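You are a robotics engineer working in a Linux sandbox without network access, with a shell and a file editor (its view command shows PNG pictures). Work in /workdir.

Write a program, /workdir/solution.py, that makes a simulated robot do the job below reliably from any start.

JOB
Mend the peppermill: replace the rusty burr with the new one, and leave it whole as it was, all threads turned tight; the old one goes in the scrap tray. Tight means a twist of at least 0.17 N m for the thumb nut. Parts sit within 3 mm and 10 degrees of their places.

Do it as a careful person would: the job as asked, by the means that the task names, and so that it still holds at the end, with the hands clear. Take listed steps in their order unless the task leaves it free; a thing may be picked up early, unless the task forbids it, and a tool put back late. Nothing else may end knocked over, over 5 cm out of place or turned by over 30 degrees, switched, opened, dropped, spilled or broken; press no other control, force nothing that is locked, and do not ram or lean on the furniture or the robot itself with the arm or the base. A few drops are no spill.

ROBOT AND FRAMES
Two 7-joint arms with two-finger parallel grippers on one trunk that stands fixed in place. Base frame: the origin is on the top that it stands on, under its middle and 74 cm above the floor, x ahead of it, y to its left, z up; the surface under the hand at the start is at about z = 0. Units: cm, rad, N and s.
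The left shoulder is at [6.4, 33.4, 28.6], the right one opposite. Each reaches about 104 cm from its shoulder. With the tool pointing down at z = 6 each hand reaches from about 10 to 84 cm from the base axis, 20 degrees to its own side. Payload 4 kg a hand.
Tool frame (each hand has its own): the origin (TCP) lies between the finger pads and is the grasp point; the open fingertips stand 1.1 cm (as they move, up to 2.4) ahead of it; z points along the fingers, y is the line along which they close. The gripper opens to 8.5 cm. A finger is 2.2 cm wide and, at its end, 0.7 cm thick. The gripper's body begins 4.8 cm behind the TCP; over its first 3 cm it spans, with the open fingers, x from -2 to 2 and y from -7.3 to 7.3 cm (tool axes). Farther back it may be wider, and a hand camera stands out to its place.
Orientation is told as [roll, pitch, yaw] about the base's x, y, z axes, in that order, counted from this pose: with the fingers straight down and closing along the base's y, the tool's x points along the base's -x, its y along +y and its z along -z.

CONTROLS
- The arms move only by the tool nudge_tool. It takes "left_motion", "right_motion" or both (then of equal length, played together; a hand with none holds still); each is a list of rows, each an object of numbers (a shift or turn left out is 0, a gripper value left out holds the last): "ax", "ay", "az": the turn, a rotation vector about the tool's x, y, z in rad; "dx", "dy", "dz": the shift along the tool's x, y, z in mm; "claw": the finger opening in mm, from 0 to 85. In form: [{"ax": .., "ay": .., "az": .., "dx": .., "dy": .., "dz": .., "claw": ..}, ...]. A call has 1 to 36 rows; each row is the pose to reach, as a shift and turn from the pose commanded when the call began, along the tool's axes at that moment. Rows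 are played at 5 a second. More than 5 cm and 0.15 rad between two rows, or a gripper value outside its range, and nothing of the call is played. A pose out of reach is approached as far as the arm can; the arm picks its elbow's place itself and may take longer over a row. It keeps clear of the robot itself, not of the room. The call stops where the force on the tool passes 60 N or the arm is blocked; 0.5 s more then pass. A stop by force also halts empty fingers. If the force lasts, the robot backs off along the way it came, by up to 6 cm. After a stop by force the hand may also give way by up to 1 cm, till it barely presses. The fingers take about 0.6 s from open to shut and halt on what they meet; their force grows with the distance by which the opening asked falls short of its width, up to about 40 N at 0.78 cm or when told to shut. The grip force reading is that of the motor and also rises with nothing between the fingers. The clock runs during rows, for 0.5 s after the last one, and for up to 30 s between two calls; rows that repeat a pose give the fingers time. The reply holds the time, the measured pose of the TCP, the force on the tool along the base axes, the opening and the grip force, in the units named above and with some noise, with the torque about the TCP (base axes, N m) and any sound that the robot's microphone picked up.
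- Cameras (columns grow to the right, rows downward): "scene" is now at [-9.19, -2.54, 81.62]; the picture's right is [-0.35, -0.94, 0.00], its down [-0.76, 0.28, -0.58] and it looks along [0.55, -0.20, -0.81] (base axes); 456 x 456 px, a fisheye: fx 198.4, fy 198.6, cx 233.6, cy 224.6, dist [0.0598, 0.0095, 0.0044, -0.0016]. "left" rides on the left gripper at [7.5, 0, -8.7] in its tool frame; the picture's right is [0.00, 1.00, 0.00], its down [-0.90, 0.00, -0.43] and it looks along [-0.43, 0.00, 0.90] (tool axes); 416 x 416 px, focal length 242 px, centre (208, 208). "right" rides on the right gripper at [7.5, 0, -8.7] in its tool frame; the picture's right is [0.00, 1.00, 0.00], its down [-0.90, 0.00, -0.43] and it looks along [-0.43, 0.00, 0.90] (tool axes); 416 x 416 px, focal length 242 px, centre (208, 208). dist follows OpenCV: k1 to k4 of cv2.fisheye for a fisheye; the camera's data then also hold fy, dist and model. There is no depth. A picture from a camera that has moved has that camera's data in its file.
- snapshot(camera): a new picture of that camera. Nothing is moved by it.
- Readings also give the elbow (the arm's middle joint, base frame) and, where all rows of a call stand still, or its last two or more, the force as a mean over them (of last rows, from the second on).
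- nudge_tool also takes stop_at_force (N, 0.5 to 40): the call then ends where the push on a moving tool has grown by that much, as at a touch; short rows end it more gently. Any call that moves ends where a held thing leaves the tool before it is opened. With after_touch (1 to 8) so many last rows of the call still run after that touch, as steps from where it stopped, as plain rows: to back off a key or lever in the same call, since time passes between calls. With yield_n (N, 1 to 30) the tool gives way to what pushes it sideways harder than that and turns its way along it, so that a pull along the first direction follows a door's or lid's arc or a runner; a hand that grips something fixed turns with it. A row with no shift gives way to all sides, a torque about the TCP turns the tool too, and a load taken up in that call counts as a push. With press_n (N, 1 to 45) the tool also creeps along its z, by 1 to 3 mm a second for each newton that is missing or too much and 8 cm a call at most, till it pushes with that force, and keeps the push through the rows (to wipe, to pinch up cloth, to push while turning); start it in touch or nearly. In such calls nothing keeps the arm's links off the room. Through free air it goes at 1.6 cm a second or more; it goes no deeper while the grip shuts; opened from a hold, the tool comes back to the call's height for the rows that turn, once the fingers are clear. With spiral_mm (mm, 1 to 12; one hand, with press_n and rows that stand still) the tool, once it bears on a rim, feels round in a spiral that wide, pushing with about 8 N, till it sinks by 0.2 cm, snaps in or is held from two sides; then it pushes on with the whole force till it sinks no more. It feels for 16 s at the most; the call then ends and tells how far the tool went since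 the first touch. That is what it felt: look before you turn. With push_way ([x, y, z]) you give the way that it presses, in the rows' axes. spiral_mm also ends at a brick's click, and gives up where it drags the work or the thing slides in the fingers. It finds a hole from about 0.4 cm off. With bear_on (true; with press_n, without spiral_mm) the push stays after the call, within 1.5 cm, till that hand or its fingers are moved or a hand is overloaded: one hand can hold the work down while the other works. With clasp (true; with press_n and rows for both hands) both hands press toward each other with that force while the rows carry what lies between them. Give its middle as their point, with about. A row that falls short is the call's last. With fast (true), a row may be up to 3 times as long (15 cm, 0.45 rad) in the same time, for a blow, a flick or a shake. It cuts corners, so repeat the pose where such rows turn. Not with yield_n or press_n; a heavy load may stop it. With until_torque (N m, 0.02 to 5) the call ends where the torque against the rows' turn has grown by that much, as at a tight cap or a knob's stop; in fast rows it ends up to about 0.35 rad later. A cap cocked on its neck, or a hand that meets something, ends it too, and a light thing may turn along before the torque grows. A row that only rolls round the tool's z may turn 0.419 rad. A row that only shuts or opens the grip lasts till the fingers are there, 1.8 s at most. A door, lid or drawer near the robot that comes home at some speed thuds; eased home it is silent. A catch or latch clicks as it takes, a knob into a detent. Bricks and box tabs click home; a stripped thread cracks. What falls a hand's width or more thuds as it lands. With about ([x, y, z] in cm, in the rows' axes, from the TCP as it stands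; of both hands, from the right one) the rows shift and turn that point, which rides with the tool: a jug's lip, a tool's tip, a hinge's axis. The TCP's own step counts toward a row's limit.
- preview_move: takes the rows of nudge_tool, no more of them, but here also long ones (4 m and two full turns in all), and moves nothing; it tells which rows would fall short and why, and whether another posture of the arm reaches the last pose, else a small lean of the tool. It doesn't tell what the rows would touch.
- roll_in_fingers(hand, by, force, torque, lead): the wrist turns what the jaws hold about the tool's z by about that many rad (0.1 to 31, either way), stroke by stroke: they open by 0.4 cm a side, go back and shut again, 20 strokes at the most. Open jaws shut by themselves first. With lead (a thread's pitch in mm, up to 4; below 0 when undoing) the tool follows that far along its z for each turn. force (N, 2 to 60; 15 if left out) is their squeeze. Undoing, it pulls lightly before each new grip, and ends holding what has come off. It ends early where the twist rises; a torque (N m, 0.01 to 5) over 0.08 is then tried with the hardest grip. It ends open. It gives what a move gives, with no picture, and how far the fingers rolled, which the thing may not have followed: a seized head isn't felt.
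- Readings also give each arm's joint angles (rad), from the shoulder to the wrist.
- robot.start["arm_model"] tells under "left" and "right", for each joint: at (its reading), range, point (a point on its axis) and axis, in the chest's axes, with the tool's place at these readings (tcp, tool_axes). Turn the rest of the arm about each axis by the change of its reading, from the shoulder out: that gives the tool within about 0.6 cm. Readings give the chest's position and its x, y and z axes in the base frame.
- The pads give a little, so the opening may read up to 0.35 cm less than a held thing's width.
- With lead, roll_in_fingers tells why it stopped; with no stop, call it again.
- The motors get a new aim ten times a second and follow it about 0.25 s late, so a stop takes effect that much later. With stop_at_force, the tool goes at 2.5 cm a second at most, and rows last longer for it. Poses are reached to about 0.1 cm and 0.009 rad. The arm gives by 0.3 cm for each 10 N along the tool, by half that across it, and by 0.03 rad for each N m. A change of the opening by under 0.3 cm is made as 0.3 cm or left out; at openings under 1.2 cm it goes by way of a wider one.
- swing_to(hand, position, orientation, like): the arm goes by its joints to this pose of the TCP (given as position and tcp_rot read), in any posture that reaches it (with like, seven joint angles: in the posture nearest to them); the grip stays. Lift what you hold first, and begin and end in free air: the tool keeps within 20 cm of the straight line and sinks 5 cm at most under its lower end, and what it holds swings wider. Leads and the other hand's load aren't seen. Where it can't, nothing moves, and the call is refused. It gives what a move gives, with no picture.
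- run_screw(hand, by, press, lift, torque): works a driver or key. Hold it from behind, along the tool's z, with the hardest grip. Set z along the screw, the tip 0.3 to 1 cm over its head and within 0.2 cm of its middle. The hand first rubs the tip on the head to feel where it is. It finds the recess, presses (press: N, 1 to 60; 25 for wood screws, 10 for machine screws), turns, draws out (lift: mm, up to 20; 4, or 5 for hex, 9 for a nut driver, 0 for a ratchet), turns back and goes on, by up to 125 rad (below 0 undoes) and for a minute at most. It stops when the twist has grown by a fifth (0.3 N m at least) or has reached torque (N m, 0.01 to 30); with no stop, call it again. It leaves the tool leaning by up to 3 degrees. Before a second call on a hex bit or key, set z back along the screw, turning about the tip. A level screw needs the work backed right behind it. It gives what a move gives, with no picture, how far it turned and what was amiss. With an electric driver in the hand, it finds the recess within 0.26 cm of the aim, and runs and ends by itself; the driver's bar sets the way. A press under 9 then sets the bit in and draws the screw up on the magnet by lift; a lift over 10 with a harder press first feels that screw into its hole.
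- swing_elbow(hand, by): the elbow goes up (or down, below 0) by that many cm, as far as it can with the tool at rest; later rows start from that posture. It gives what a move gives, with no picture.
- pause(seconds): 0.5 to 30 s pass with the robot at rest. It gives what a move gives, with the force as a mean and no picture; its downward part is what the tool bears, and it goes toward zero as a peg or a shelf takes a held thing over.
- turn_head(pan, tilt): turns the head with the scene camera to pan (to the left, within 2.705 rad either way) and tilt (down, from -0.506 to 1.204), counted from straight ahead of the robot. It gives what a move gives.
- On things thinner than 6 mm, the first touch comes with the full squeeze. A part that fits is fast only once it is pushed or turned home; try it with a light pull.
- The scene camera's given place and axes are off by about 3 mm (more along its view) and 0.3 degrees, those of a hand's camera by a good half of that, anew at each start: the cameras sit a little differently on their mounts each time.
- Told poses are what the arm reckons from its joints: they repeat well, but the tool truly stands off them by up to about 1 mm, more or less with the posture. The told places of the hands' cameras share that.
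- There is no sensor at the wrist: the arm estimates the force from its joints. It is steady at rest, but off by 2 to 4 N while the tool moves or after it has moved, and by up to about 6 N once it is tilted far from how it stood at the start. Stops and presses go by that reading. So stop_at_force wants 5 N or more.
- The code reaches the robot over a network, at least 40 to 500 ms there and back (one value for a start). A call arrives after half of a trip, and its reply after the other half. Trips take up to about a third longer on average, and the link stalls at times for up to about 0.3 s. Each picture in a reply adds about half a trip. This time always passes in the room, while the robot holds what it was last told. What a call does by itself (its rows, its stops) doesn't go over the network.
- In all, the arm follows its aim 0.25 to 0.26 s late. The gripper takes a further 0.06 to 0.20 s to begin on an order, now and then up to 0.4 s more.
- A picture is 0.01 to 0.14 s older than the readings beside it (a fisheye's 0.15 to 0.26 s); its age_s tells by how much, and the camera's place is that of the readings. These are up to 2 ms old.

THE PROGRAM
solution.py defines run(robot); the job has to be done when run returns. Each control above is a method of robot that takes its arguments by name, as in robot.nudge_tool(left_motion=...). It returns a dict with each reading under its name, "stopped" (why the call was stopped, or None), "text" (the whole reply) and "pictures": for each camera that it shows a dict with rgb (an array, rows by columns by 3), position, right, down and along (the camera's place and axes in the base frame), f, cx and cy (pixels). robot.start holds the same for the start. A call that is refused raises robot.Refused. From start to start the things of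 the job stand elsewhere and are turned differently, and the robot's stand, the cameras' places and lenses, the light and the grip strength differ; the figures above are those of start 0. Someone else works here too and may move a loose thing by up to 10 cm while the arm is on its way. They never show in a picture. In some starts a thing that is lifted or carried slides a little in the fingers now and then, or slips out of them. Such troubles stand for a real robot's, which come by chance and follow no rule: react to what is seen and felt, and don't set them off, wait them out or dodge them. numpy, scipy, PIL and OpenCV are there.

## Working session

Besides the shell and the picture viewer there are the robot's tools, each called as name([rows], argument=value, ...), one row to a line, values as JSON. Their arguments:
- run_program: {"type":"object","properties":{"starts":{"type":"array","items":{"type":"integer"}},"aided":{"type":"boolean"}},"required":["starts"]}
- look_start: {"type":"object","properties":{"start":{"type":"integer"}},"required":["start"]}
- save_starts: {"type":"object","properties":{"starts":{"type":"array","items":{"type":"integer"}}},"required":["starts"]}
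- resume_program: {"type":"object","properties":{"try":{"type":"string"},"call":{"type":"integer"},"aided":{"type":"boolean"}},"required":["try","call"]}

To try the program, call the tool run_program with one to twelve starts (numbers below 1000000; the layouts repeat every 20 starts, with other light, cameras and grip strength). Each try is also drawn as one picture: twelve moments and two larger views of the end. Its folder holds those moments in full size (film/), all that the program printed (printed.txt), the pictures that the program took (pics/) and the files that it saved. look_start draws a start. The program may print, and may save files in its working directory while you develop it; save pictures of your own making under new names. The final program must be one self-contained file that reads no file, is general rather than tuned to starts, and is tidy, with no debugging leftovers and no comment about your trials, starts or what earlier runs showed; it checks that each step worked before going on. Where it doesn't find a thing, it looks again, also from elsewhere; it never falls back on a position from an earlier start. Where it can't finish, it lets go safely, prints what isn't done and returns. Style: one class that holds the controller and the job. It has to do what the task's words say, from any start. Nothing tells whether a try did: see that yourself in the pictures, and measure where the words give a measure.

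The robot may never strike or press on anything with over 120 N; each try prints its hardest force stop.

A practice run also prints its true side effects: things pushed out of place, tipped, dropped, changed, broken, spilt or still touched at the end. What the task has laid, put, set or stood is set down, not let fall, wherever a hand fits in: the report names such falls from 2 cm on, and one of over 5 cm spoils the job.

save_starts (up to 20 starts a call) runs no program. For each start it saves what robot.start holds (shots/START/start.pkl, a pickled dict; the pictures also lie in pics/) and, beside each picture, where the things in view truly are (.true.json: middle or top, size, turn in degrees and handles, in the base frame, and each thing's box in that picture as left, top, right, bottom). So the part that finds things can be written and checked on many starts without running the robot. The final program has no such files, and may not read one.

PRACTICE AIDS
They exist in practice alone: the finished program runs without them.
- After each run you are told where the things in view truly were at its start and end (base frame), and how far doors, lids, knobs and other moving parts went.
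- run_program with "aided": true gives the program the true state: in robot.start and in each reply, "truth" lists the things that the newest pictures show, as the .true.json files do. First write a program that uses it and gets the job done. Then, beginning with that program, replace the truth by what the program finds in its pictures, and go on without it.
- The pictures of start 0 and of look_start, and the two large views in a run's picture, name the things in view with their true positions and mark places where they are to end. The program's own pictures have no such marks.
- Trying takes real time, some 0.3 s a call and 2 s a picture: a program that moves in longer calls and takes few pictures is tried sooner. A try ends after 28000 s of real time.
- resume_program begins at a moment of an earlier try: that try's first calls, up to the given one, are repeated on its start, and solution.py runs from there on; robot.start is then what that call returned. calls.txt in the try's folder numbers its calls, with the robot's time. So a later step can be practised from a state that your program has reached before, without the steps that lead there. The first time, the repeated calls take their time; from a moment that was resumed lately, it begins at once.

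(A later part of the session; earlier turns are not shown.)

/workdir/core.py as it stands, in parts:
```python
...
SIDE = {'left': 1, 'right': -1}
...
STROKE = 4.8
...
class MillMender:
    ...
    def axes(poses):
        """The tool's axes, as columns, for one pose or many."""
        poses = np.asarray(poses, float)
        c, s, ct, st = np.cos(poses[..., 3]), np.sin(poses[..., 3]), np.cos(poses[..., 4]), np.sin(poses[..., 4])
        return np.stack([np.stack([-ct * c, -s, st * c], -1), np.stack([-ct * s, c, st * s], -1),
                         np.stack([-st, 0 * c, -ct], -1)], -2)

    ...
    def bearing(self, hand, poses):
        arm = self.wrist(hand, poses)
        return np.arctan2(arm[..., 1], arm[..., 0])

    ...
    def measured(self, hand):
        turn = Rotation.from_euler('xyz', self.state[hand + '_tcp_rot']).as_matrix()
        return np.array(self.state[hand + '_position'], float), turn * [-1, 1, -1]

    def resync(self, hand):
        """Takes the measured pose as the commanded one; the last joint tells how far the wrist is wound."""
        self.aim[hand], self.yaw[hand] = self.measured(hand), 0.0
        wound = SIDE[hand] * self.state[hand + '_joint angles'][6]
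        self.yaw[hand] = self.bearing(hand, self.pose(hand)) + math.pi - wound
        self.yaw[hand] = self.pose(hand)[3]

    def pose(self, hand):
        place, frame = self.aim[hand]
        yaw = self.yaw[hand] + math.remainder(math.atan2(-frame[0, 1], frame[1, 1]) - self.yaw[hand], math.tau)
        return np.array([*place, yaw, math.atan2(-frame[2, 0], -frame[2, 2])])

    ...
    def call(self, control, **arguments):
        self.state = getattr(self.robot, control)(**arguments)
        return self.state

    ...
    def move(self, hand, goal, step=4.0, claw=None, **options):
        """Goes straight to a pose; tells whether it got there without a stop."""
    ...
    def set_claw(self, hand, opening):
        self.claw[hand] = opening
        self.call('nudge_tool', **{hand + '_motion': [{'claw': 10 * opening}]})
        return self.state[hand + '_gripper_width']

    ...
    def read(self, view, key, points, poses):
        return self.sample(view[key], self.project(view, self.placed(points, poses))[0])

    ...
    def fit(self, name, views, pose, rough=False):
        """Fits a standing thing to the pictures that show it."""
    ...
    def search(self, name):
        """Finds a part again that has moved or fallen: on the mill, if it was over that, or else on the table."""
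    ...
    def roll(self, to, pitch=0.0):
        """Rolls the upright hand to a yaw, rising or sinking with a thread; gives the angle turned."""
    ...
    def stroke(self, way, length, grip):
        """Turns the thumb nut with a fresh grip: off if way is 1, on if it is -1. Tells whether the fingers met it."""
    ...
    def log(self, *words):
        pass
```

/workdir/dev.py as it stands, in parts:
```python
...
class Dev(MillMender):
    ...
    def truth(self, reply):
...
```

View /workdir/v/a.png

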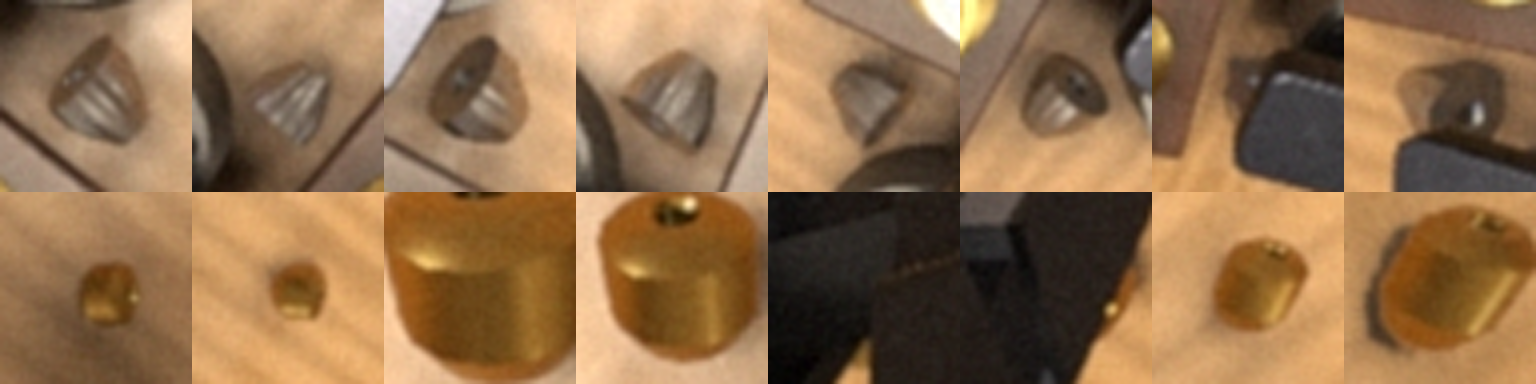

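```bash
cd /workdir && cat > q7.py <<'E'
import re,glob,numpy as np,math
np.set_printoptions(suppress=True,linewidth=200,precision=2)
num=lambda s:np.array([float(x) for x in re.findall(r'-?\d+\.?\d*',s)])
rows=[]
for f in sorted(glob.glob('runs/02[78]_*/log.txt')):
    L=open(f).read().split('\n'); fit=None; fits={}
    for i,l in enumerate(L):
        m=re.search(r'  load (.*?) \[(.*?)\] (\S+)',l)
        if m and 'spot' in L[i-1]: fit=(m[1],num(m[2]),float(m[3])); fits.setdefault(m[1],[]).append(round(float(num(m[2])[1]),2))
        if 'OVER mill True' in l:
            # first call after: hover pose; last call before the last MOUNT
            j=i+1
            while '. nudge' not in L[j]: j+=1
            g=re.search(r' \[(.*?)\] \[(.*?)\] F',L[j]); p0=num(g[1]); r=num(g[2])
            k=j; last=None; n=0
            while k<len(L) and 'SPOT' not in L[k] and 'OVER' not in L[k]:
                if 'MOUNT' in L[k]: last=k; n+=1
                k+=1
            if last is None: continue
            p1=num(re.search(r' \[(-?\d+\.\d+, -?\d+\.\d+, -?\d+\.\d+)\] \[',L[last-1])[1])
            d=p1-p0; c,s=math.cos(r[2]),math.sin(r[2]); t=-r[1]
            v=fit[1]; used=fit[2]>0.25
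            rows.append((fit[0],f[5:17],n,d[0]*c+d[1]*s,-d[0]*s+d[1]*c,used*(-v[0]*math.cos(t)+v[2]*math.sin(t)),used*v[1],fit[2]))
    print(f[5:17],fits)
for name in ('new burr','barrel','cover','crank','nut'):
    R=[r for r in rows if r[0]==name]; A=np.array([r[2:] for r in R])
    print(name,len(R),'miss',(A[:,0]>1).sum(),'mean',A[:,1:5].mean(0),'sd',A[:,1:5].std(0),'without fit sd',(A[:,1:3]-A[:,3:5]).std(0),'mean',(A[:,1:3]-A[:,3:5]).mean(0))
    if name in('new burr','nut'):
        for r in R: print('   ',r[1],np.array(r[2:]))
E
python3 q7.py
```

```text
027_start216 {'nut': [0.18, -0.03], 'crank': [-0.16, -0.21], 'cover': [-0.11, -0.07], 'barrel': [-0.14, 0.07, -0.02], 'old burr': [0.06], 'new burr': [-0.1]}
027_start300 {'nut': [-0.08, 0.11], 'crank': [0.07, 0.1], 'cover': [0.16, 0.12], 'barrel': [0.16, 0.1], 'old burr': [0.16], 'new burr': [0.18]}
027_start301 {'nut': [-0.09, -0.08], 'crank': [-0.0, -0.06], 'cover': [0.01, -0.04], 'barrel': [-0.05, -0.08], 'old burr': [0.07], 'new burr': [-0.07]}
027_start302 {'nut': [0.0, 0.14], 'crank': [0.12, 0.0], 'cover': [-0.08, 0.07], 'barrel': [0.09, 0.14], 'old burr': [0.08], 'new burr': [0.08]}
027_start303 {'nut': [-0.11, -0.11], 'crank': [-0.03, -0.05], 'cover': [-0.09, -0.08], 'barrel': [0.01, -0.01], 'old burr': [0.09], 'new burr': [-0.12]}
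027_start304 {'nut': [-0.17, 0.05], 'crank': [-0.04, 0.09], 'cover': [-0.16, 0.13], 'barrel': [-0.19, 0.17], 'old burr': [-0.13], 'new burr': [0.11]}
027_start305 {'nut': [0.09, -0.14], 'crank': [-0.1, -0.01], 'cover': [-0.11, -0.07], 'barrel': [-0.16, -0.1], 'old burr': [-0.15], 'new burr': [-0.19]}
027_start306 {'nut': [0.12, -0.06], 'crank': [-0.14, -0.1], 'cover': [-0.02, -0.13], 'barrel': [-0.16, -0.08], 'old burr': [-0.15], 'new burr': [-0.09]}
027_start307 {'nut': [-0.02], 'crank': [-0.05], 'cover': [0.15, 0.12], 'barrel': [0.11, 0.08], 'old burr': [0.18], 'new burr': [0.04]}
027_start309 {'nut': [0.09], 'crank': [-0.05], 'cover': [-0.24], 'barrel': [-0.16], 'old burr': [-0.17]}
027_start310 {'nut': [-0.05, -0.13], 'crank': [0.02, -0.04], 'cover': [-0.01, -0.01], 'barrel': [0.0, -0.1], 'old burr': [-0.13], 'new burr': [-0.14]}
027_start317 {'nut': [0.08, -0.02], 'crank': [-0.21, -0.09], 'cover': [-0.11, -0.1], 'barrel': [-0.03, -0.01], 'old burr': [-0.17], 'new burr': [-0.1]}
028_start304 {'nut': [-0.2, 0.07], 'crank': [-0.02, -0.01], 'cover': [-0.04, -0.01], 'barrel': [0.07, 0.13], 'old burr': [0.15], 'new burr': [0.13]}
028_start307 {'nut': [-0.03], 'crank': [-0.15]}
028_start309 {'nut': [0.05, -0.05], 'crank': [-0.12, -0.17], 'cover': [-0.22, -0.17], 'barrel': [-0.13, 0.02], 'old burr': [0.0], 'new burr': [-0.18]}
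028_start400 {'nut': [0.07, -0.06], 'crank': [-0.03, 0.03], 'cover': [0.05, -0.09], 'barrel': [-0.12, -0.12], 'old burr': [-0.1], 'new burr': [-0.06]}
028_start401 {'nut': [0.04, -0.09], 'crank': [-0.09, -0.11], 'cover': [-0.02, 0.07], 'barrel': [0.05, 0.17], 'old burr': [0.01], 'new burr': [0.11]}
028_start405 {'nut': [-0.03, -0.01], 'crank': [0.05, 0.05], 'cover': [0.18, -0.13], 'barrel': [0.11, -0.03], 'old burr': [-0.04], 'new burr': [-0.13]}
028_start408 {'nut': [-0.07, 0.03, 0.02, 0.11], 'crank': [0.08, 0.09], 'cover': [0.2, -0.0], 'barrel': [0.19, -0.04, -0.16], 'old burr': [-0.17], 'new burr': [-0.0]}
028_start412 {'nut': [-0.06, -0.04], 'crank': [0.06, 0.01], 'cover': [0.0, -0.09], 'barrel': [0.07, -0.01], 'old burr': [-0.07], 'new burr': [-0.08]}
028_start413 {'nut': [-0.09, 0.05], 'crank': [0.09, 0.06], 'cover': [-0.01, 0.04], 'barrel': [0.08, -0.04], 'old burr': [-0.01], 'new burr': [0.01]}
028_start414 {'nut': [-0.1, 0.06], 'crank': [0.12, 0.12], 'cover': [0.12, -0.02], 'barrel': [0.13, -0.04], 'old burr': [0.03], 'new burr': [-0.02]}
028_start417 {'nut': [0.23], 'crank': [-0.02], 'cover': [-0.01], 'barrel': [0.06], 'old burr': [-0.15], 'new burr': [0.17]}
028_start419 {'nut': [-0.07, 0.09], 'crank': [-0.01, -0.05], 'cover': [-0.0, -0.01], 'barrel': [-0.07, 0.13], 'old burr': [0.1], 'new burr': [-0.14]}
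new burr 21 miss 12 mean [-0.07 -0.02 -0.04 -0.04] sd [0.1  0.15 0.06 0.11] without fit sd [0.08 0.14] mean [-0.04  0.02]
    027_start216 [ 2.   -0.22  0.12 -0.12 -0.1   0.58]
    027_start300 [ 1.   -0.03  0.05 -0.04  0.18  0.59]
    027_start301 [ 1.    0.04  0.01  0.06 -0.07  0.57]
    027_start302 [ 1.   -0.01  0.04 -0.02  0.08  0.52]
    027_start303 [ 2.   -0.03 -0.06 -0.08 -0.12  0.56]
    027_start304 [ 1.   -0.02 -0.04 -0.    0.11  0.5 ]
    027_start305 [ 1.   -0.04  0.   -0.04 -0.19  0.51]
    027_start306 [ 1.   -0.03  0.01 -0.04 -0.09  0.58]
    027_start307 [ 2.   -0.08 -0.07  0.    0.04  0.65]
    027_start310 [ 2.   -0.03 -0.05 -0.06 -0.14  0.57]
    027_start317 [ 1.   -0.14 -0.01 -0.06 -0.1   0.59]
    028_start304 [ 1.   -0.07 -0.09  0.06  0.13  0.47]
    028_start309 [ 2.   -0.31 -0.48 -0.1  -0.18  0.46]
    028_start400 [ 2.   -0.2   0.09 -0.14 -0.06  0.6 ]
    028_start401 [ 2.   -0.07  0.23 -0.    0.11  0.6 ]
    028_start405 [ 2.   -0.13 -0.07 -0.1  -0.13  0.46]
    028_start408 [ 3.    0.15  0.16  0.08 -0.    0.6 ]
    028_start412 [ 2.   -0.02  0.09 -0.05 -0.08  0.55]
    028_start413 [ 1.   -0.02  0.04 -0.15  0.01  0.54]
    028_start414 [ 2.    0.01 -0.05  0.04 -0.02  0.52]
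    028_start419 [ 2.   -0.26 -0.28 -0.02 -0.14  0.66]
barrel 21 miss 2 mean [-0.02  0.02 -0.02  0.01] sd [0.05 0.08 0.05 0.1 ] without fit sd [0.06 0.11] mean [0.01 0.01]
cover 21 miss 4 mean [-0.02 -0.04 -0.06 -0.02] sd [0.06 0.06 0.05 0.09] without fit sd [0.09 0.08] mean [ 0.04 -0.01]
crank 20 miss 5 mean [-0.   -0.02 -0.03 -0.02] sd [0.06 0.12 0.05 0.09] without fit sd [0.06 0.12] mean [ 0.02 -0.01]
nut 21 miss 7 mean [ 0.   -0.    0.01 -0.01] sd [0.14 0.13 0.04 0.08] without fit sd [0.13 0.11] mean [-0.  0.]
    027_start216 [ 2.    0.19  0.04  0.06 -0.03  0.48]
    027_start300 [ 1.   -0.04  0.15 -0.02  0.11  0.44]
    027_start301 [ 1.   -0.01 -0.09  0.   -0.08  0.5 ]
    027_start302 [ 1.   -0.07  0.03  0.01  0.14  0.47]
    027_start303 [ 1.    0.05 -0.13 -0.   -0.11  0.49]
    027_start304 [1.   0.09 0.14 0.04 0.05 0.45]
    027_start305 [ 2.    0.22 -0.27 -0.01 -0.14  0.49]
    027_start306 [ 2.    0.23  0.06  0.06 -0.06  0.51]
    027_start310 [ 1.   -0.13 -0.11 -0.05 -0.13  0.49]
    027_start317 [ 1.   -0.04  0.14 -0.01 -0.02  0.46]
    028_start304 [ 1.    0.05  0.16 -0.02  0.07  0.47]
    028_start309 [ 2.   -0.13 -0.21 -0.01 -0.05  0.44]
    028_start400 [ 2.   -0.04 -0.07 -0.01 -0.06  0.44]
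    028_start401 [ 1.   -0.04  0.04 -0.08 -0.09  0.46]
    028_start405 [ 1.   -0.07 -0.1  -0.01 -0.01  0.45]
    028_start408 [ 4.   -0.43 -0.2  -0.01  0.02  0.46]
    028_start408 [1.   0.09 0.04 0.02 0.11 0.52]
    028_start412 [ 1.    0.05  0.04  0.05 -0.04  0.48]
    028_start413 [1.   0.05 0.09 0.04 0.05 0.48]
    028_start414 [ 1.   -0.13 -0.02  0.01  0.06  0.43]
    028_start419 [2.   0.13 0.25 0.08 0.09 0.46]
```

```bash
cd /workdir && awk '$2>55 && $2<70' runs/028_start304/calls.txt; awk '$2>52 && $2<66' runs/028_start309/calls.txt; grep -h "roll_" runs/028_start412/log.txt | cut -c1-330; cat ex2.py | head -60
```

```text
32 55.4 s swing_elbow
33 55.6 s snapshot
34 57.1 s nudge_tool
35 58.9 s nudge_tool
36 59.9 s nudge_tool
37 60.8 s nudge_tool
38 61.8 s nudge_tool
39 66.3 s nudge_tool
40 67.8 s nudge_tool
34 52.8 s nudge_tool
35 54.6 s nudge_tool
36 55.6 s nudge_tool
37 59.6 s nudge_tool
38 60.6 s nudge_tool
39 65.0 s nudge_tool
 504.0   . roll_ l {'by': 10.0, 'force': 20.0, 'lead': 1.0, 'torque': 0.33} [54.97, 36.03, 22.61] [0.002, 0.0, 1.501] F [-1.1, 1.0, -0.4] w 3.76 q [0.2, 0.5, 0.4, 1.5, -0.2, 1.2, 1.9] e [26.0, 29.0, 65.0] the twist at the wrist rose to the torque asked for fingers rolled: 2.566 strokes: 3 [in hand [0.08, -0.0, 0.11] tilt 0]
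 515.3   . roll_ l {'by': 1.0, 'force': 20.0, 'lead': 1.0, 'torque': 0.33} [54.96, 36.0, 22.61] [0.002, -0.002, 1.413] F [-0.5, 1.3, 0.1] w 3.65 q [0.2, 0.5, 0.4, 1.5, -0.2, 1.2, 2.0] e [26.0, 30.0, 65.0] the twist at the wrist rose to the torque asked for fingers rolled: 0.017 strokes: 2 [in hand [0.05, -0.01, 0.11] tilt 0]


def run(robot):
    m = Aided(robot)
    h = m.hand = 'right'
    def show(tag):
        s = m.state
        m.look(h)
        k = m.known
        print(tag, round(s['t']), s[h+'_position'], 'F', s[h+'_ft_force'], 'nut', k['thumb nut']['centre'], k['thumb nut']['yaw'], 'crank', k['mill crank']['centre'], k['mill crank']['yaw'], k['mill crank']['tilt'], 'base', k['pepper mill base']['centre'][:2], k['pepper mill base']['yaw'], round(m.engaged,1))
    show('start')
    m.set_claw(h, 3.6)
    p = m.pose(h); p[:3] = [55.0, -16.02, 20.3 + 2.85]
    m.move(h, p)
    m.engaged = 0
    while m.engaged < THREAD - 2.5:
        m.stroke(-1, THREAD - 1.5 - m.engaged, 2.1)
        show('stroke')
    for k in range(11):
        m.stroke(-1, 0.3, 0)
        show('small')
```

```bash
cd /workdir && cat > ex3.py <<'E'


def run(robot):
    np.set_printoptions(suppress=True, linewidth=200)
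    m = Dev(robot)
    h = m.hand = min(SIDE, key=lambda h: m.pose(h)[2])
    def show(tag):
        s, k = m.state, m.known
        if tag.startswith('stroke'):
            m.truth(robot.snapshot(camera='scene'))
        print(tag, round(s['t']), s[h+'_position'], 'F', s[h+'_ft_force'], 'e', np.round(s[h+'_elbow']), 'nut', k['thumb nut']['centre'], k['thumb nut']['yaw'], 'crank', k['mill crank']['yaw'], 'barrel', k['mill barrel']['centre'][:2], k['mill barrel']['yaw'])
    m.truth(robot.snapshot(camera='scene'))
    show('start')
    mid = m.bearing(h, m.pose(h)) + math.pi
    for yaw in (mid - STROKE / 2 + math.pi / 2, mid - STROKE / 2):
        m.roll(yaw)
        m.set_claw(h, 0)
        show('grip')
        p = m.pose(h)
        across = m.aim[h][1][:, 1]
        p[:3] += across * (across @ (m.measured(h)[0] - p[:3]))
        m.set_claw(h, 3.55)
        m.move(h, p)
    for k in range(3):
        m.stroke(1, STROKE, 0)
        show('stroke')
E
cat core.py dev.py ex3.py > solution.py
```

```text
(no output)
```

resume_program(try="028_start304", call=36, aided=true)

```text
start 304: the program ran to its end; ended at 99 s after 24 calls; force stops 0; side effects: mill nut is still touched; picture: runs/029_start304/film.png
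truly, at the start (base frame, cm): new burr middle [58.7, -32.1, 1.4], turned -97.0 degrees; mill barrel middle [50.0, -21.0, 12.0], turned 0.0 degrees; domed cover middle [50.0, -21.0, 16.9], turned 0.0 degrees; mill crank middle [53.7, -21.0, 20.4], turned 0.0 degrees; thumb nut middle [50.0, -21.0, 20.8], turned 0.0 degrees; mill scrap top [79.6, -32.6, 0.4], turned 55.0 degrees; leaflet middle [29.4, 4.5, 13.3], turned -13.0 degrees
truly, at the end (base frame, cm): new burr middle [58.7, -32.1, 1.4], turned -97.0 degrees; mill barrel middle [50.0, -21.0, 12.0], turned 0.0 degrees; domed cover middle [50.0, -21.0, 16.9], turned 0.0 degrees; mill crank middle [53.8, -21.0, 20.1], turned 0.0 degrees; thumb nut middle [50.0, -21.0, 21.0], turned 102.0 degrees; mill scrap top [79.6, -32.6, 0.4], turned 55.0 degrees; pepper mill base middle [50.0, -21.0, 10.3], turned 0.0 degrees; leaflet middle [29.4, 4.5, 13.3], turned -13.0 degrees; scrap tray middle [79.6, -32.6, 1.1], turned 55.0 degrees; leaflet middle [76.0, 4.1, 13.3], turned 180.0 degrees; white pizza box left front ear middle [24.6, 47.5, 0.2], turned to -0.0 degrees (shut 90.0, open 0.0); white pizza box left side middle [36.8, 47.6, 0.2], turned to 0.0 degrees (shut 90.0, open 0.0); white pizza box front wall middle [24.8, 36.0, 0.2], turned to -0.0 degrees (shut 90.0, open 0.0); white pizza box middle [36.8, 36.0, 0.2], turned -90.0 degrees; white pizza box wall top middle [22.0, 36.0, 0.2], turned to -0.0 degrees (shut 90.0, open 0.0); white pizza box inner wall middle [19.3, 36.0, 0.2], turned to 0.0 degrees (shut 90.0, open 0.0)
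truly, parts that move: white pizza box right back ear turns from 90 (shut) to 0 (open) degrees: 0 at the start, 0 to 0 on the way, 0 at the end; white pizza box right side turns from 90 (shut) to 0 (open) degrees: 0 at the start, 0 to 0 on the way, 0 at the end; white pizza box right lid wing turns from 90 (shut) to 0 (open) degrees: 0 at the start, 0 to 0 on the way, 0 at the end; white pizza box right front ear turns from 90 (shut) to 0 (open) degrees: -0 at the start, -0 to -0 on the way, -0 at the end; white pizza box back wall turns from 90 (shut) to 0 (open) degrees: -0 at the start, -0 to -0 on the way, -0 at the end; white pizza box lid turns from 90 (shut) to 0 (open) degrees: 0 at the start, 0 to 0 on the way, 0 at the end; white pizza box left back ear turns from 90 (shut) to 0 (open) degrees: 0 at the start, 0 to 0 on the way, 0 at the end; white pizza box left lid wing turns from 90 (shut) to 0 (open) degrees: 0 at the start, 0 to 0 on the way, 0 at the end
start 60 [49.83, -21.13, 22.47] F [-1.8, -0.3, 1.0] e [ 21. -19.  65.] nut [50.0, -21.0, 20.8] 0.0 crank 0.0 barrel [50.0, -21.0] 0.0
grip 63 [49.94, -21.0, 22.58] F [-0.5, 1.2, -0.7] e [ 24. -34.  67.] nut [50.0, -21.0, 20.8] 0.0 crank 0.0 barrel [50.0, -21.0] 0.0
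grip 68 [49.99, -20.99, 22.52] F [-1.6, -0.6, 2.0] e [ 21. -18.  65.] nut [50.0, -21.0, 20.8] 0.0 crank 0.0 barrel [50.0, -21.0] 0.0
stroke 77 [49.99, -21.03, 22.61] F [-4.2, 1.4, 0.2] e [ 35. -49.  54.] nut [50.0, -21.0, 20.9] -86.0 crank 0.0 barrel [50.0, -21.0] 0.0
stroke 88 [49.99, -21.05, 22.7] F [-3.8, 0.3, -0.7] e [ 36. -49.  54.] nut [50.0, -21.0, 20.9] -172.0 crank 0.0 barrel [50.0, -21.0] 0.0
stroke 99 [49.98, -21.02, 22.8] F [-2.7, 0.2, 0.1] e [ 35. -49.  55.] nut [50.0, -21.0, 21.0] 102.0 crank 0.0 barrel [50.0, -21.0] 0.0
```

resume_program(try="028_start309", call=36, aided=true)

```text
start 309: the program ran to its end; ended at 97 s after 24 calls; force stops 0; side effects: mill nut is still touched; picture: runs/030_start309/film.png
truly, at the start (base frame, cm): new burr middle [22.3, 42.7, 1.4], turned -37.0 degrees; mill barrel middle [55.0, 36.0, 12.0], turned -180.0 degrees; domed cover middle [55.0, 36.0, 16.9], turned -180.0 degrees; mill crank middle [51.3, 36.0, 20.4], turned -180.0 degrees; thumb nut middle [55.0, 36.0, 20.8], turned -180.0 degrees; mill scrap top [31.4, 37.9, 0.4], turned -178.0 degrees; leaflet middle [29.0, 10.9, 13.3], turned 0.0 degrees; white pizza box right lid wing middle [44.2, -10.4, 0.2], turned to 0.0 degrees (shut 90.0, open 0.0); scrap tray middle [31.4, 37.9, 1.1], turned -178.0 degrees; white pizza box right back ear middle [56.2, -9.4, 0.2], turned to 0.0 degrees (shut 90.0, open 0.0); pepper mill base middle [55.0, 36.0, 10.3], turned -180.0 degrees; white pizza box lid middle [44.6, -21.0, 0.2], turned to 0.0 degrees (shut 90.0, open 0.0)
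truly, at the end (base frame, cm): new burr middle [22.3, 42.7, 1.4], turned -37.0 degrees; mill barrel middle [54.9, 36.1, 12.0], turned -172.0 degrees; domed cover middle [54.9, 36.0, 16.9], turned -172.0 degrees; mill crank middle [51.1, 35.5, 20.1], turned -172.0 degrees; thumb nut middle [54.9, 36.0, 21.1], turned -74.0 degrees; mill scrap top [31.4, 37.9, 0.4], turned -178.0 degrees; pepper mill base middle [54.9, 36.1, 10.3], turned -172.0 degrees; scrap tray middle [31.4, 37.9, 1.1], turned -178.0 degrees; leaflet middle [83.5, 12.7, 13.3], turned -172.0 degrees; leaflet middle [29.0, 10.9, 13.3], turned 0.0 degrees
truly, parts that move: white pizza box right lid wing turns from 90 (shut) to 0 (open) degrees: 0 at the start, 0 to 0 on the way, 0 at the end; white pizza box right back ear turns from 90 (shut) to 0 (open) degrees: 0 at the start, 0 to 0 on the way, 0 at the end; white pizza box lid turns from 90 (shut) to 0 (open) degrees: 0 at the start, 0 to 0 on the way, 0 at the end; white pizza box back wall turns from 90 (shut) to 0 (open) degrees: -0 at the start, -0 to -0 on the way, -0 at the end; white pizza box lid flap turns from 90 (shut) to 0 (open) degrees: 0 at the start, 0 to 0 on the way, 0 at the end; white pizza box left lid wing turns from 90 (shut) to 0 (open) degrees: 0 at the start, 0 to 0 on the way, 0 at the end; white pizza box right side turns from 90 (shut) to 0 (open) degrees: 0 at the start, 0 to 0 on the way, 0 at the end; white pizza box left back ear turns from 90 (shut) to 0 (open) degrees: 0 at the start, 0 to 0 on the way, 0 at the end
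start 56 [55.22, 36.14, 22.49] F [0.7, -1.1, -0.9] e [29. 20. 61.] nut [55.0, 36.0, 20.8] -180.0 crank -180.0 barrel [55.0, 36.0] -180.0
grip 60 [55.09, 35.98, 22.6] F [-2.9, -3.0, 2.4] e [28. 51. 60.] nut [55.0, 36.0, 20.8] -180.0 crank -180.0 barrel [55.0, 36.0] -180.0
grip 65 [55.01, 36.09, 22.52] F [-3.8, 2.2, -1.1] e [31. 57. 52.] nut [55.0, 36.0, 20.8] -180.0 crank -180.0 barrel [55.0, 36.0] -180.0
stroke 73 [55.0, 36.06, 22.19] F [-1.5, 2.2, -10.8] e [33. 14. 55.] nut [55.0, 35.8, 20.9] 95.0 crank -177.0 barrel [54.9, 35.9] -178.0
stroke 85 [54.95, 35.97, 22.27] F [-1.3, 2.1, -11.5] e [34. 13. 53.] nut [54.9, 35.8, 21.0] 10.0 crank -177.0 barrel [54.9, 35.8] -177.0
stroke 97 [55.04, 36.1, 22.32] F [0.2, 2.0, -8.1] e [33. 14. 55.] nut [54.8, 36.0, 21.1] -74.0 crank -172.0 barrel [54.9, 36.1] -172.0
```

```bash
cd /workdir && awk '$1>=416 && $1<=470' runs/028_start309/log.txt | grep nudge | cut -c1-160; for f in runs/02[78]*/log.txt; do echo -n "$f "; awk '/TRANSFER nut table/{f=1} /OVER table/{f=0} f' $f | grep "nudge" | grep " w 2\.[34]" | python3 -c "
import sys,re,numpy as np
F=np.array([[float(x) for x in re.search(r'F \[(.*?)\]',l)[1].split(',')] for l in sys.stdin]); print('fz min',F[:,2].min(),'max',F[:,2].max(),'side max',np.hypot(F[:,0],F[:,1]).max().round(1))"; done
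```

```text
 416.2   . nudge l {'stop_at_force': 5} [55.27, 36.35, 23.04] [0.009, -0.01, -2.091] F [3.9, 0.1, 0.3] w 2.4 q [0.1, 0.5, 0.3, 1.5, -0.1, 1.2, -0.9] e [26.0, 32
 419.9   . nudge l  [55.25, 35.97, 23.07] [-0.003, -0.011, 2.183] F [4.3, -2.6, 0.1] w 2.4 q [-0.2, 0.5, -0.2, 1.4, 0.1, 1.2, 0.9] e [26.0, 37.0, 65.0]  [in han
 421.5   . nudge l {'stop_at_force': 7} [55.23, 35.95, 23.07] [0.002, -0.01, 2.185] F [4.8, -2.0, -1.6] w 2.4 q [-0.2, 0.5, -0.2, 1.4, 0.1, 1.2, 0.9] e [26.0, 3
 422.3   . nudge l  [55.22, 35.95, 23.08] [-0.003, -0.009, 2.185] F [4.6, -2.3, -1.0] w 2.43 q [-0.2, 0.5, -0.2, 1.4, 0.1, 1.2, 0.9] e [26.0, 37.0, 65.0]  [in h
 423.9   . nudge l  [55.21, 35.94, 23.07] [-0.003, -0.009, 2.185] F [1.2, 0.6, -0.4] w 3.55 q [-0.2, 0.5, -0.2, 1.4, 0.1, 1.2, 0.9] e [26.0, 37.0, 65.0]  [in ha
 424.7   . nudge l  [55.23, 36.13, 23.21] [0.004, -0.009, 2.194] F [0.7, 0.6, -0.5] w 3.55 q [-0.2, 0.5, -0.2, 1.4, 0.1, 1.2, 0.9] e [26.0, 38.0, 65.0]  [in han
 425.5   . nudge l  [55.24, 36.13, 23.21] [0.005, -0.009, 2.192] F [0.1, 0.3, -1.3] w 3.55 q [-0.2, 0.5, -0.2, 1.4, 0.1, 1.2, 0.9] e [26.0, 38.0, 65.0]  [in han
 428.9   . nudge l  [55.19, 36.11, 23.23] [0.0, 0.004, -0.677] F [-0.4, 1.4, -0.7] w 3.55 q [0.6, 0.9, 1.4, 1.5, -0.8, 1.5, -1.7] e [32.0, 15.0, 56.0]  [in hand
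 429.9   . nudge l  [55.26, 36.14, 23.22] [0.0, 0.003, -0.679] F [-0.4, 1.9, 1.6] w 2.48 q [0.6, 0.9, 1.4, 1.5, -0.8, 1.5, -1.7] e [32.0, 15.0, 56.0]  [in hand 
 434.2   . nudge l  [55.18, 36.17, 23.51] [0.003, 0.002, 0.801] F [-5.2, 2.5, 4.7] w 2.48 q [-0.7, 0.9, -1.4, 1.4, 0.9, 1.6, 1.7] e [30.0, 55.0, 54.0]  [in hand
 436.2   . nudge l  [55.18, 36.17, 23.51] [0.003, 0.0, 0.801] F [-0.2, 0.9, -0.4] w 3.52 q [-0.7, 0.9, -1.4, 1.4, 0.9, 1.6, 1.7] e [30.0, 55.0, 54.0]  [in hand 
 440.5   . nudge l  [55.22, 36.1, 23.18] [0.0, 0.009, -0.673] F [-0.9, -1.3, -0.6] w 3.52 q [0.6, 0.9, 1.5, 1.5, -0.9, 1.6, -1.7] e [33.0, 14.0, 55.0]  [in hand
 441.6   . nudge l  [55.25, 36.15, 23.16] [0.0, 0.009, -0.675] F [-1.0, -0.5, -0.3] w 2.48 q [0.6, 0.9, 1.5, 1.5, -0.9, 1.6, -1.7] e [33.0, 14.0, 55.0]  [in han
 445.9   . nudge l  [55.15, 36.15, 23.45] [0.005, -0.005, 0.803] F [-5.9, 2.8, 4.1] w 2.43 q [-0.7, 1.0, -1.5, 1.4, 1.0, 1.6, 1.7] e [31.0, 56.0, 53.0]  [in han
 447.7   . nudge l  [55.17, 36.16, 23.47] [0.004, -0.007, 0.799] F [0.4, 0.8, -1.4] w 3.6 q [-0.7, 1.0, -1.5, 1.4, 1.0, 1.6, 1.7] e [31.0, 56.0, 53.0]  [in hand
 451.9   . nudge l  [55.22, 36.12, 23.08] [0.0, 0.005, -0.673] F [0.9, 0.4, -0.3] w 3.6 q [0.6, 0.9, 1.5, 1.5, -0.9, 1.6, -1.7] e [33.0, 14.0, 55.0]  [in hand [
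 453.0   . nudge l  [55.27, 36.16, 23.08] [-0.002, 0.007, -0.681] F [0.3, 1.5, 0.3] w 2.48 q [0.6, 0.9, 1.5, 1.5, -0.9, 1.6, -1.7] e [33.0, 14.0, 55.0]  [in han
 457.2   . nudge l  [55.22, 36.18, 23.39] [0.004, -0.002, 0.803] F [-4.9, 1.6, 3.8] w 2.43 q [-0.7, 1.0, -1.5, 1.4, 1.0, 1.6, 1.7] e [31.0, 56.0, 53.0]  [in han
 459.0   . nudge l  [55.23, 36.19, 23.41] [0.0, -0.005, 0.801] F [0.4, 1.2, -1.2] w 3.6 q [-0.7, 1.0, -1.5, 1.4, 1.0, 1.6, 1.7] e [31.0, 56.0, 53.0]  [in hand [
 463.2   . nudge l  [55.21, 36.1, 22.99] [0.002, 0.005, -0.672] F [-0.3, -0.6, 0.4] w 3.6 q [0.6, 0.9, 1.5, 1.5, -0.9, 1.6, -1.7] e [33.0, 14.0, 55.0]  [in hand
 464.2   . nudge l  [55.22, 36.19, 23.04] [0.002, 0.005, -0.681] F [1.4, -1.3, 3.6] w 2.48 q [0.6, 0.9, 1.5, 1.5, -0.9, 1.6, -1.7] e [33.0, 14.0, 55.0]  [in han
 468.5   . nudge l  [55.2, 36.19, 23.31] [0.004, -0.003, 0.799] F [-6.2, -0.4, 5.7] w 2.43 q [-0.7, 1.0, -1.5, 1.4, 1.0, 1.6, 1.7] e [31.0, 56.0, 53.0]  [in han
runs/027_start216/log.txt fz min 0.0 max 2.8 side max 4.5
runs/027_start300/log.txt fz min -1.3 max 1.4 side max 6.3
runs/027_start301/log.txt fz min -3.9 max 1.0 side max 5.8
runs/027_start302/log.txt fz min -0.8 max 2.6 side max 5.2
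runs/027_start303/log.txt fz min -2.1 max 0.8 side max 6.2
runs/027_start304/log.txt fz min -3.2 max 1.8 side max 7.0
runs/027_start305/log.txt fz min -1.4 max 1.0 side max 5.2
runs/027_start306/log.txt fz min -3.1 max 1.3 side max 3.5
runs/027_start307/log.txt fz min -2.3 max 2.2 side max 6.5
runs/027_start309/log.txt fz min -13.9 max 2.9 side max 3.6
runs/027_start310/log.txt fz min -0.8 max 2.3 side max 5.1
runs/027_start317/log.txt fz min -2.4 max 2.2 side max 3.6
runs/028_start304/log.txt fz min -3.4 max 1.8 side max 8.4
runs/028_start307/log.txt fz min -1.3 max 1.5 side max 5.5
runs/028_start309/log.txt fz min -13.3 max 1.6 side max 3.3
runs/028_start400/log.txt fz min -1.1 max 2.5 side max 4.0
runs/028_start401/log.txt fz min 0.0 max 3.2 side max 4.4
runs/028_start405/log.txt fz min 1.0 max 1.0 side max 5.8
runs/028_start408/log.txt fz min 0.7 max 0.7 side max 8.2
runs/028_start412/log.txt fz min -2.5 max 2.1 side max 5.6
runs/028_start413/log.txt fz min -1.2 max 1.6 side max 8.8
runs/028_start414/log.txt fz min -2.5 max 1.5 side max 7.3
runs/028_start417/log.txt fz min -1.8 max 2.5 side max 7.1
runs/028_start419/log.txt fz min -0.5 max 3.4 side max 5.7
```

```bash
cd /workdir && python3 - <<'E'
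s=open('ex3.py').read()
i=s.index("    for yaw in (mid")
s=s[:i]+'''    for yaw in (mid + 0.4, mid - 1.2):
        m.roll(yaw)
        m.set_claw(h, 0)
        show('grip')
        p = m.pose(h)
        across = m.aim[h][1][:, 1]
        p[:3] += across * (across @ (m.measured(h)[0] - p[:3]))
        m.set_claw(h, 3.55)
        m.move(h, p)
    global STROKE
    STROKE = 2.6
    for k in range(3):
        m.stroke(1, STROKE, 0)
        show('stroke')
    m.set_claw(h, 3.55)
    m.roll(mid)
    for k in range(3):
        r = m.call('roll_in_fingers', hand=h, by=-14.0, force=30.0, lead=-1.0)
        print(r['stopped'], [l for l in r['text'].split('\\n') if 'roll' in l or 'strokes' in l], r[h + '_gripper_width'], r[h + '_joint angles'])
        show('stroke')
        if r[h + '_gripper_width'] < 2.8:
            break
'''
open('ex3.py','w').write(s)
E
cat core.py dev.py ex3.py > solution.py
```

```text
(no output)
```

resume_program(try="028_start309", call=36, aided=true)

```text
start 309: the program ran to its end; ended at 266 s after 32 calls; force stops 0; side effects: mill nut is still touched; picture: runs/031_start309/film.png
truly, at the start (base frame, cm): new burr middle [22.3, 42.7, 1.4], turned -37.0 degrees; mill barrel middle [55.0, 36.0, 12.0], turned -180.0 degrees; domed cover middle [55.0, 36.0, 16.9], turned -180.0 degrees; mill crank middle [51.3, 36.0, 20.4], turned -180.0 degrees; thumb nut middle [55.0, 36.0, 20.8], turned -180.0 degrees; mill scrap top [31.4, 37.9, 0.4], turned -178.0 degrees; leaflet middle [29.0, 10.9, 13.3], turned 0.0 degrees; white pizza box right lid wing middle [44.2, -10.4, 0.2], turned to 0.0 degrees (shut 90.0, open 0.0); scrap tray middle [31.4, 37.9, 1.1], turned -178.0 degrees; white pizza box right back ear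 middle [56.2, -9.4, 0.2], turned to 0.0 degrees (shut 90.0, open 0.0); pepper mill base middle [55.0, 36.0, 10.3], turned -180.0 degrees; white pizza box lid middle [44.6, -21.0, 0.2], turned to 0.0 degrees (shut 90.0, open 0.0)
truly, at the end (base frame, cm): new burr middle [22.3, 42.7, 1.4], turned -37.0 degrees; mill barrel middle [55.0, 36.1, 12.0], turned -180.0 degrees; domed cover middle [54.9, 36.1, 16.9], turned -180.0 degrees; mill crank middle [51.1, 36.1, 20.1], turned -180.0 degrees; thumb nut middle [55.0, 36.0, 22.0], turned -84.0 degrees; mill scrap top [31.4, 37.9, 0.4], turned -178.0 degrees; pepper mill base middle [55.0, 36.0, 10.3], turned -180.0 degrees; scrap tray middle [31.4, 37.9, 1.1], turned -178.0 degrees; leaflet middle [83.5, 12.7, 13.3], turned -172.0 degrees; leaflet middle [29.0, 10.9, 13.3], turned 0.0 degrees
truly, parts that move: white pizza box right lid wing turns from 90 (shut) to 0 (open) degrees: 0 at the start, 0 to 0 on the way, 0 at the end; white pizza box right back ear turns from 90 (shut) to 0 (open) degrees: 0 at the start, 0 to 0 on the way, 0 at the end; white pizza box lid turns from 90 (shut) to 0 (open) degrees: 0 at the start, 0 to 0 on the way, 0 at the end
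start 56 [55.22, 36.14, 22.49] F [0.7, -1.1, -0.9] e [29. 20. 61.] nut [55.0, 36.0, 20.8] -180.0 crank -180.0 barrel [55.0, 36.0] -180.0
grip 59 [55.22, 36.13, 22.54] F [-0.3, 1.1, 2.2] e [26. 37. 65.] nut [55.0, 36.0, 20.8] -180.0 crank -180.0 barrel [55.0, 36.0] -180.0
grip 64 [55.04, 36.03, 22.48] F [-3.2, -1.5, -2.0] e [30. 56. 54.] nut [55.0, 36.0, 20.8] -180.0 crank 180.0 barrel [55.0, 36.0] -180.0
stroke 71 [55.04, 36.04, 22.26] F [-1.5, 1.9, -4.3] e [27. 26. 64.] nut [55.0, 36.0, 20.9] -32.0 crank -180.0 barrel [55.0, 36.0] -180.0
stroke 79 [54.99, 36.02, 22.29] F [-1.5, 2.5, -7.0] e [27. 26. 64.] nut [55.0, 35.9, 20.9] 117.0 crank -179.0 barrel [55.0, 36.0] -180.0
stroke 87 [55.02, 36.06, 22.35] F [-1.2, 0.5, -6.3] e [27. 26. 64.] nut [55.0, 35.9, 20.9] -92.0 crank -180.0 barrel [55.0, 36.0] -180.0
None ['fingers rolled: -13.09', 'strokes: 5'] 3.76 [0.592, 0.724, 1.215, 1.503, -0.698, 1.389, -3.061]
stroke 155 [54.97, 36.17, 22.69] F [-0.6, -1.5, -0.4] e [30. 18. 60.] nut [55.0, 36.0, 21.1] -65.0 crank -180.0 barrel [55.0, 36.1] -180.0
None ['fingers rolled: -12.566', 'strokes: 5'] 3.68 [0.621, 0.75, 1.269, 1.506, -0.723, 1.405, -3.06]
stroke 229 [54.96, 36.14, 22.71] F [-0.1, -1.5, -1.0] e [30. 17. 59.] nut [55.0, 36.0, 21.3] -71.0 crank -180.0 barrel [55.0, 36.1] -180.0
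it has come off its thread and is still held ['fingers rolled: -6.109', 'strokes: 3'] 2.4 [0.557, 0.668, 1.096, 1.482, -0.597, 1.353, -2.997]
stroke 266 [55.03, 36.1, 23.25] F [-0.1, 0.8, -2.0] e [29. 20. 61.] nut [55.0, 36.0, 22.0] -84.0 crank -180.0 barrel [55.0, 36.1] -180.0
```

```bash
cd /workdir && python3 - <<'E'
s=open('ex3.py').read()
i=s.index("    for yaw in (mid")
s=s[:i]+'''    for yaw in (mid + 0.8, mid - 0.8):
        m.roll(yaw)
        m.set_claw(h, 0)
        show('grip')
        p = m.pose(h)
        across = m.aim[h][1][:, 1]
        p[:3] += across * (across @ (m.measured(h)[0] - p[:3]))
        m.set_claw(h, 3.55)
        m.move(h, p)
    def roll(to, z, **o):
        turn = to - m.pose(h)[3]
        n = 1 + int(abs(turn) / 0.4)
        d = 10 * (np.array([*p[:2], z]) - m.aim[h][0]) @ m.aim[h][1]
        rows = [dict(az=float(-turn * k / n), dx=float(d[0] * k / n), dy=float(d[1] * k / n), dz=float(d[2] * k / n)) for k in range(1, n + 1)]
        r = m.call('nudge_tool', **{h + '_motion': rows}, **o)
        if r['stopped']: print(r['stopped'])
        m.aim[h], m.yaw[h] = (np.array([*p[:2], z]), m.axes([0, 0, 0, to, 0])), to
        if o:
            m.resync(h)
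    for k in range(5):
        m.set_claw(h, 3.55)
        roll(mid - 2.4, 22.5 + 0.076 * k)
        m.set_claw(h, 0)
        show('grip')
        roll(mid + 2.4, 22.5 + 0.076 * (k + 1), press_n=4)
        show('stroke')
'''
open('ex3.py','w').write(s)
E
cat core.py dev.py ex3.py > solution.py
```

```text
(no output)
```

resume_program(try="028_start309", call=36, aided=true)

```text
start 309: the program ran to its end; ended at 138 s after 34 calls; force stops 0; side effects: mill nut is still touched; picture: runs/032_start309/film.png
truly, at the start (base frame, cm): new burr middle [22.3, 42.7, 1.4], turned -37.0 degrees; mill barrel middle [55.0, 36.0, 12.0], turned -180.0 degrees; domed cover middle [55.0, 36.0, 16.9], turned -180.0 degrees; mill crank middle [51.3, 36.0, 20.4], turned -180.0 degrees; thumb nut middle [55.0, 36.0, 20.8], turned -180.0 degrees; mill scrap top [31.4, 37.9, 0.4], turned -178.0 degrees; leaflet middle [29.0, 10.9, 13.3], turned 0.0 degrees; white pizza box right lid wing middle [44.2, -10.4, 0.2], turned to 0.0 degrees (shut 90.0, open 0.0); scrap tray middle [31.4, 37.9, 1.1], turned -178.0 degrees; white pizza box right back ear middle [56.2, -9.4, 0.2], turned to 0.0 degrees (shut 90.0, open 0.0); pepper mill base middle [55.0, 36.0, 10.3], turned -180.0 degrees; white pizza box lid middle [44.6, -21.0, 0.2], turned to 0.0 degrees (shut 90.0, open 0.0)
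truly, at the end (base frame, cm): new burr middle [22.3, 42.7, 1.4], turned -37.0 degrees; mill barrel middle [55.0, 36.0, 12.0], turned -180.0 degrees; domed cover middle [55.0, 36.0, 16.9], turned -180.0 degrees; mill crank middle [51.2, 36.1, 20.1], turned -180.0 degrees; thumb nut middle [55.0, 36.0, 21.2], turned 118.0 degrees; mill scrap top [31.4, 37.9, 0.4], turned -178.0 degrees; pepper mill base middle [55.0, 36.0, 10.3], turned -180.0 degrees; scrap tray middle [31.4, 37.9, 1.1], turned -178.0 degrees; leaflet middle [83.5, 12.7, 13.3], turned -172.0 degrees; leaflet middle [29.0, 10.9, 13.3], turned 0.0 degrees
truly, parts that move: white pizza box right lid wing turns from 90 (shut) to 0 (open) degrees: 0 at the start, 0 to 0 on the way, 0 at the end; white pizza box right back ear turns from 90 (shut) to 0 (open) degrees: 0 at the start, 0 to 0 on the way, 0 at the end; white pizza box lid turns from 90 (shut) to 0 (open) degrees: 0 at the start, 0 to 0 on the way, 0 at the end
start 56 [55.22, 36.14, 22.49] F [0.7, -1.1, -0.9] e [29. 20. 61.] nut [55.0, 36.0, 20.8] -180.0 crank -180.0 barrel [55.0, 36.0] -180.0
grip 58 [55.15, 36.17, 22.51] F [0.3, 1.2, 0.9] e [26. 33. 65.] nut [55.0, 36.0, 20.8] -180.0 crank -180.0 barrel [55.0, 36.0] -180.0
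grip 63 [55.02, 36.05, 22.53] F [-4.4, -1.9, 0.1] e [28. 51. 60.] nut [55.0, 36.0, 20.8] 180.0 crank -180.0 barrel [55.0, 36.0] -180.0
grip 69 [55.04, 36.08, 22.57] F [-1.6, 1.3, 1.4] e [31. 56. 53.] nut [55.0, 36.0, 20.8] 180.0 crank -180.0 barrel [55.0, 36.0] -180.0
stroke 77 [55.06, 36.04, 22.43] F [0.6, 0.3, 5.6] e [26. 37. 65.] nut [55.0, 36.0, 20.9] 95.0 crank -179.0 barrel [55.0, 36.0] -180.0
grip 84 [55.03, 36.04, 22.44] F [0.5, 1.8, 0.9] e [32. 57. 52.] nut [55.0, 36.0, 20.9] 95.0 crank -179.0 barrel [55.0, 36.0] -180.0
stroke 92 [55.03, 36.06, 22.29] F [-0.9, -2.1, 1.7] e [26. 38. 65.] nut [55.0, 36.0, 21.0] 11.0 crank -180.0 barrel [55.0, 36.0] -180.0
grip 99 [55.0, 36.07, 22.52] F [0.8, -0.7, 1.0] e [31. 56. 53.] nut [55.0, 36.0, 21.0] 11.0 crank -180.0 barrel [55.0, 36.0] -180.0
stroke 107 [55.03, 36.07, 22.38] F [-0.1, -0.8, 3.9] e [26. 37. 65.] nut [55.0, 36.0, 21.0] -73.0 crank -180.0 barrel [55.0, 36.0] -180.0
grip 114 [55.01, 36.07, 22.57] F [-2.8, 1.3, 0.3] e [32. 57. 52.] nut [55.0, 36.0, 21.0] -73.0 crank -180.0 barrel [55.0, 36.0] -180.0
stroke 122 [55.04, 36.04, 22.42] F [-1.9, -0.8, 1.8] e [26. 38. 65.] nut [55.0, 36.0, 21.1] -158.0 crank -180.0 barrel [55.0, 36.0] -180.0
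grip 130 [55.0, 36.04, 22.6] F [-0.1, -1.7, -0.1] e [31. 56. 54.] nut [55.0, 36.0, 21.1] -158.0 crank -180.0 barrel [55.0, 36.0] -180.0
stroke 137 [55.01, 36.07, 22.45] F [-0.3, 1.6, 3.4] e [26. 37. 65.] nut [55.0, 36.0, 21.2] 118.0 crank -180.0 barrel [55.0, 36.0] -180.0
```

```bash
cd /workdir && cat >> q7.py <<'E'
print()
out={}
for f in sorted(glob.glob('runs/02[78]_*/log.txt')):
    L=open(f).read().split('\n')
    e0=num(re.search(r'err \[(.*?)\]',[l for l in L if 'FOUND mill' in l][0])[1])[:2]
    for i,l in enumerate(L):
        if 'OVER mill True' in l:
            e1=num(re.search(r'err \[(.*?)\]',l)[1])[:2]
            j=i+1
            while '. nudge' not in L[j]: j+=1
            p0=num(re.search(r' \[(.*?)\] \[(.*?)\] F',L[j])[1])
            k=j; last=None; n=0
            while k<len(L) and 'SPOT' not in L[k] and 'OVER' not in L[k]:
                if 'MOUNT' in L[k]: last=k; n+=1
                k+=1
            if last is None: continue
            p1=num(re.search(r' \[(-?\d+\.\d+, -?\d+\.\d+, -?\d+\.\d+)\] \[',L[last-1])[1])
            out.setdefault(n>1,[]).append([*(p1-p0)[:2],*e0,*e1])
for k,A in out.items():
    A=np.array(A); d=A[:,:2].ravel(); e0=A[:,2:4].ravel(); e1=A[:,4:].ravel()
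    print('miss' if k else 'hit',len(A),'rms d',d.std().round(3),'k0',(d@e0/(e0@e0)).round(2),'r0',np.corrcoef(d,e0)[0,1].round(2),'k1',(d@e1/(e1@e1)).round(2),'r1',np.corrcoef(d,e1)[0,1].round(2),'|e0|',np.sqrt((e0**2).mean()).round(3),'|e1|',np.sqrt((e1**2).mean()).round(3))
E
python3 q7.py | tail -2
```

```text
miss 30 rms d 0.174 k0 -0.61 r0 -0.39 k1 -0.58 r1 -0.47 |e0| 0.106 |e1| 0.138
hit 74 rms d 0.06 k0 -0.06 r0 -0.04 k1 -0.09 r1 -0.13 |e0| 0.104 |e1| 0.127
```

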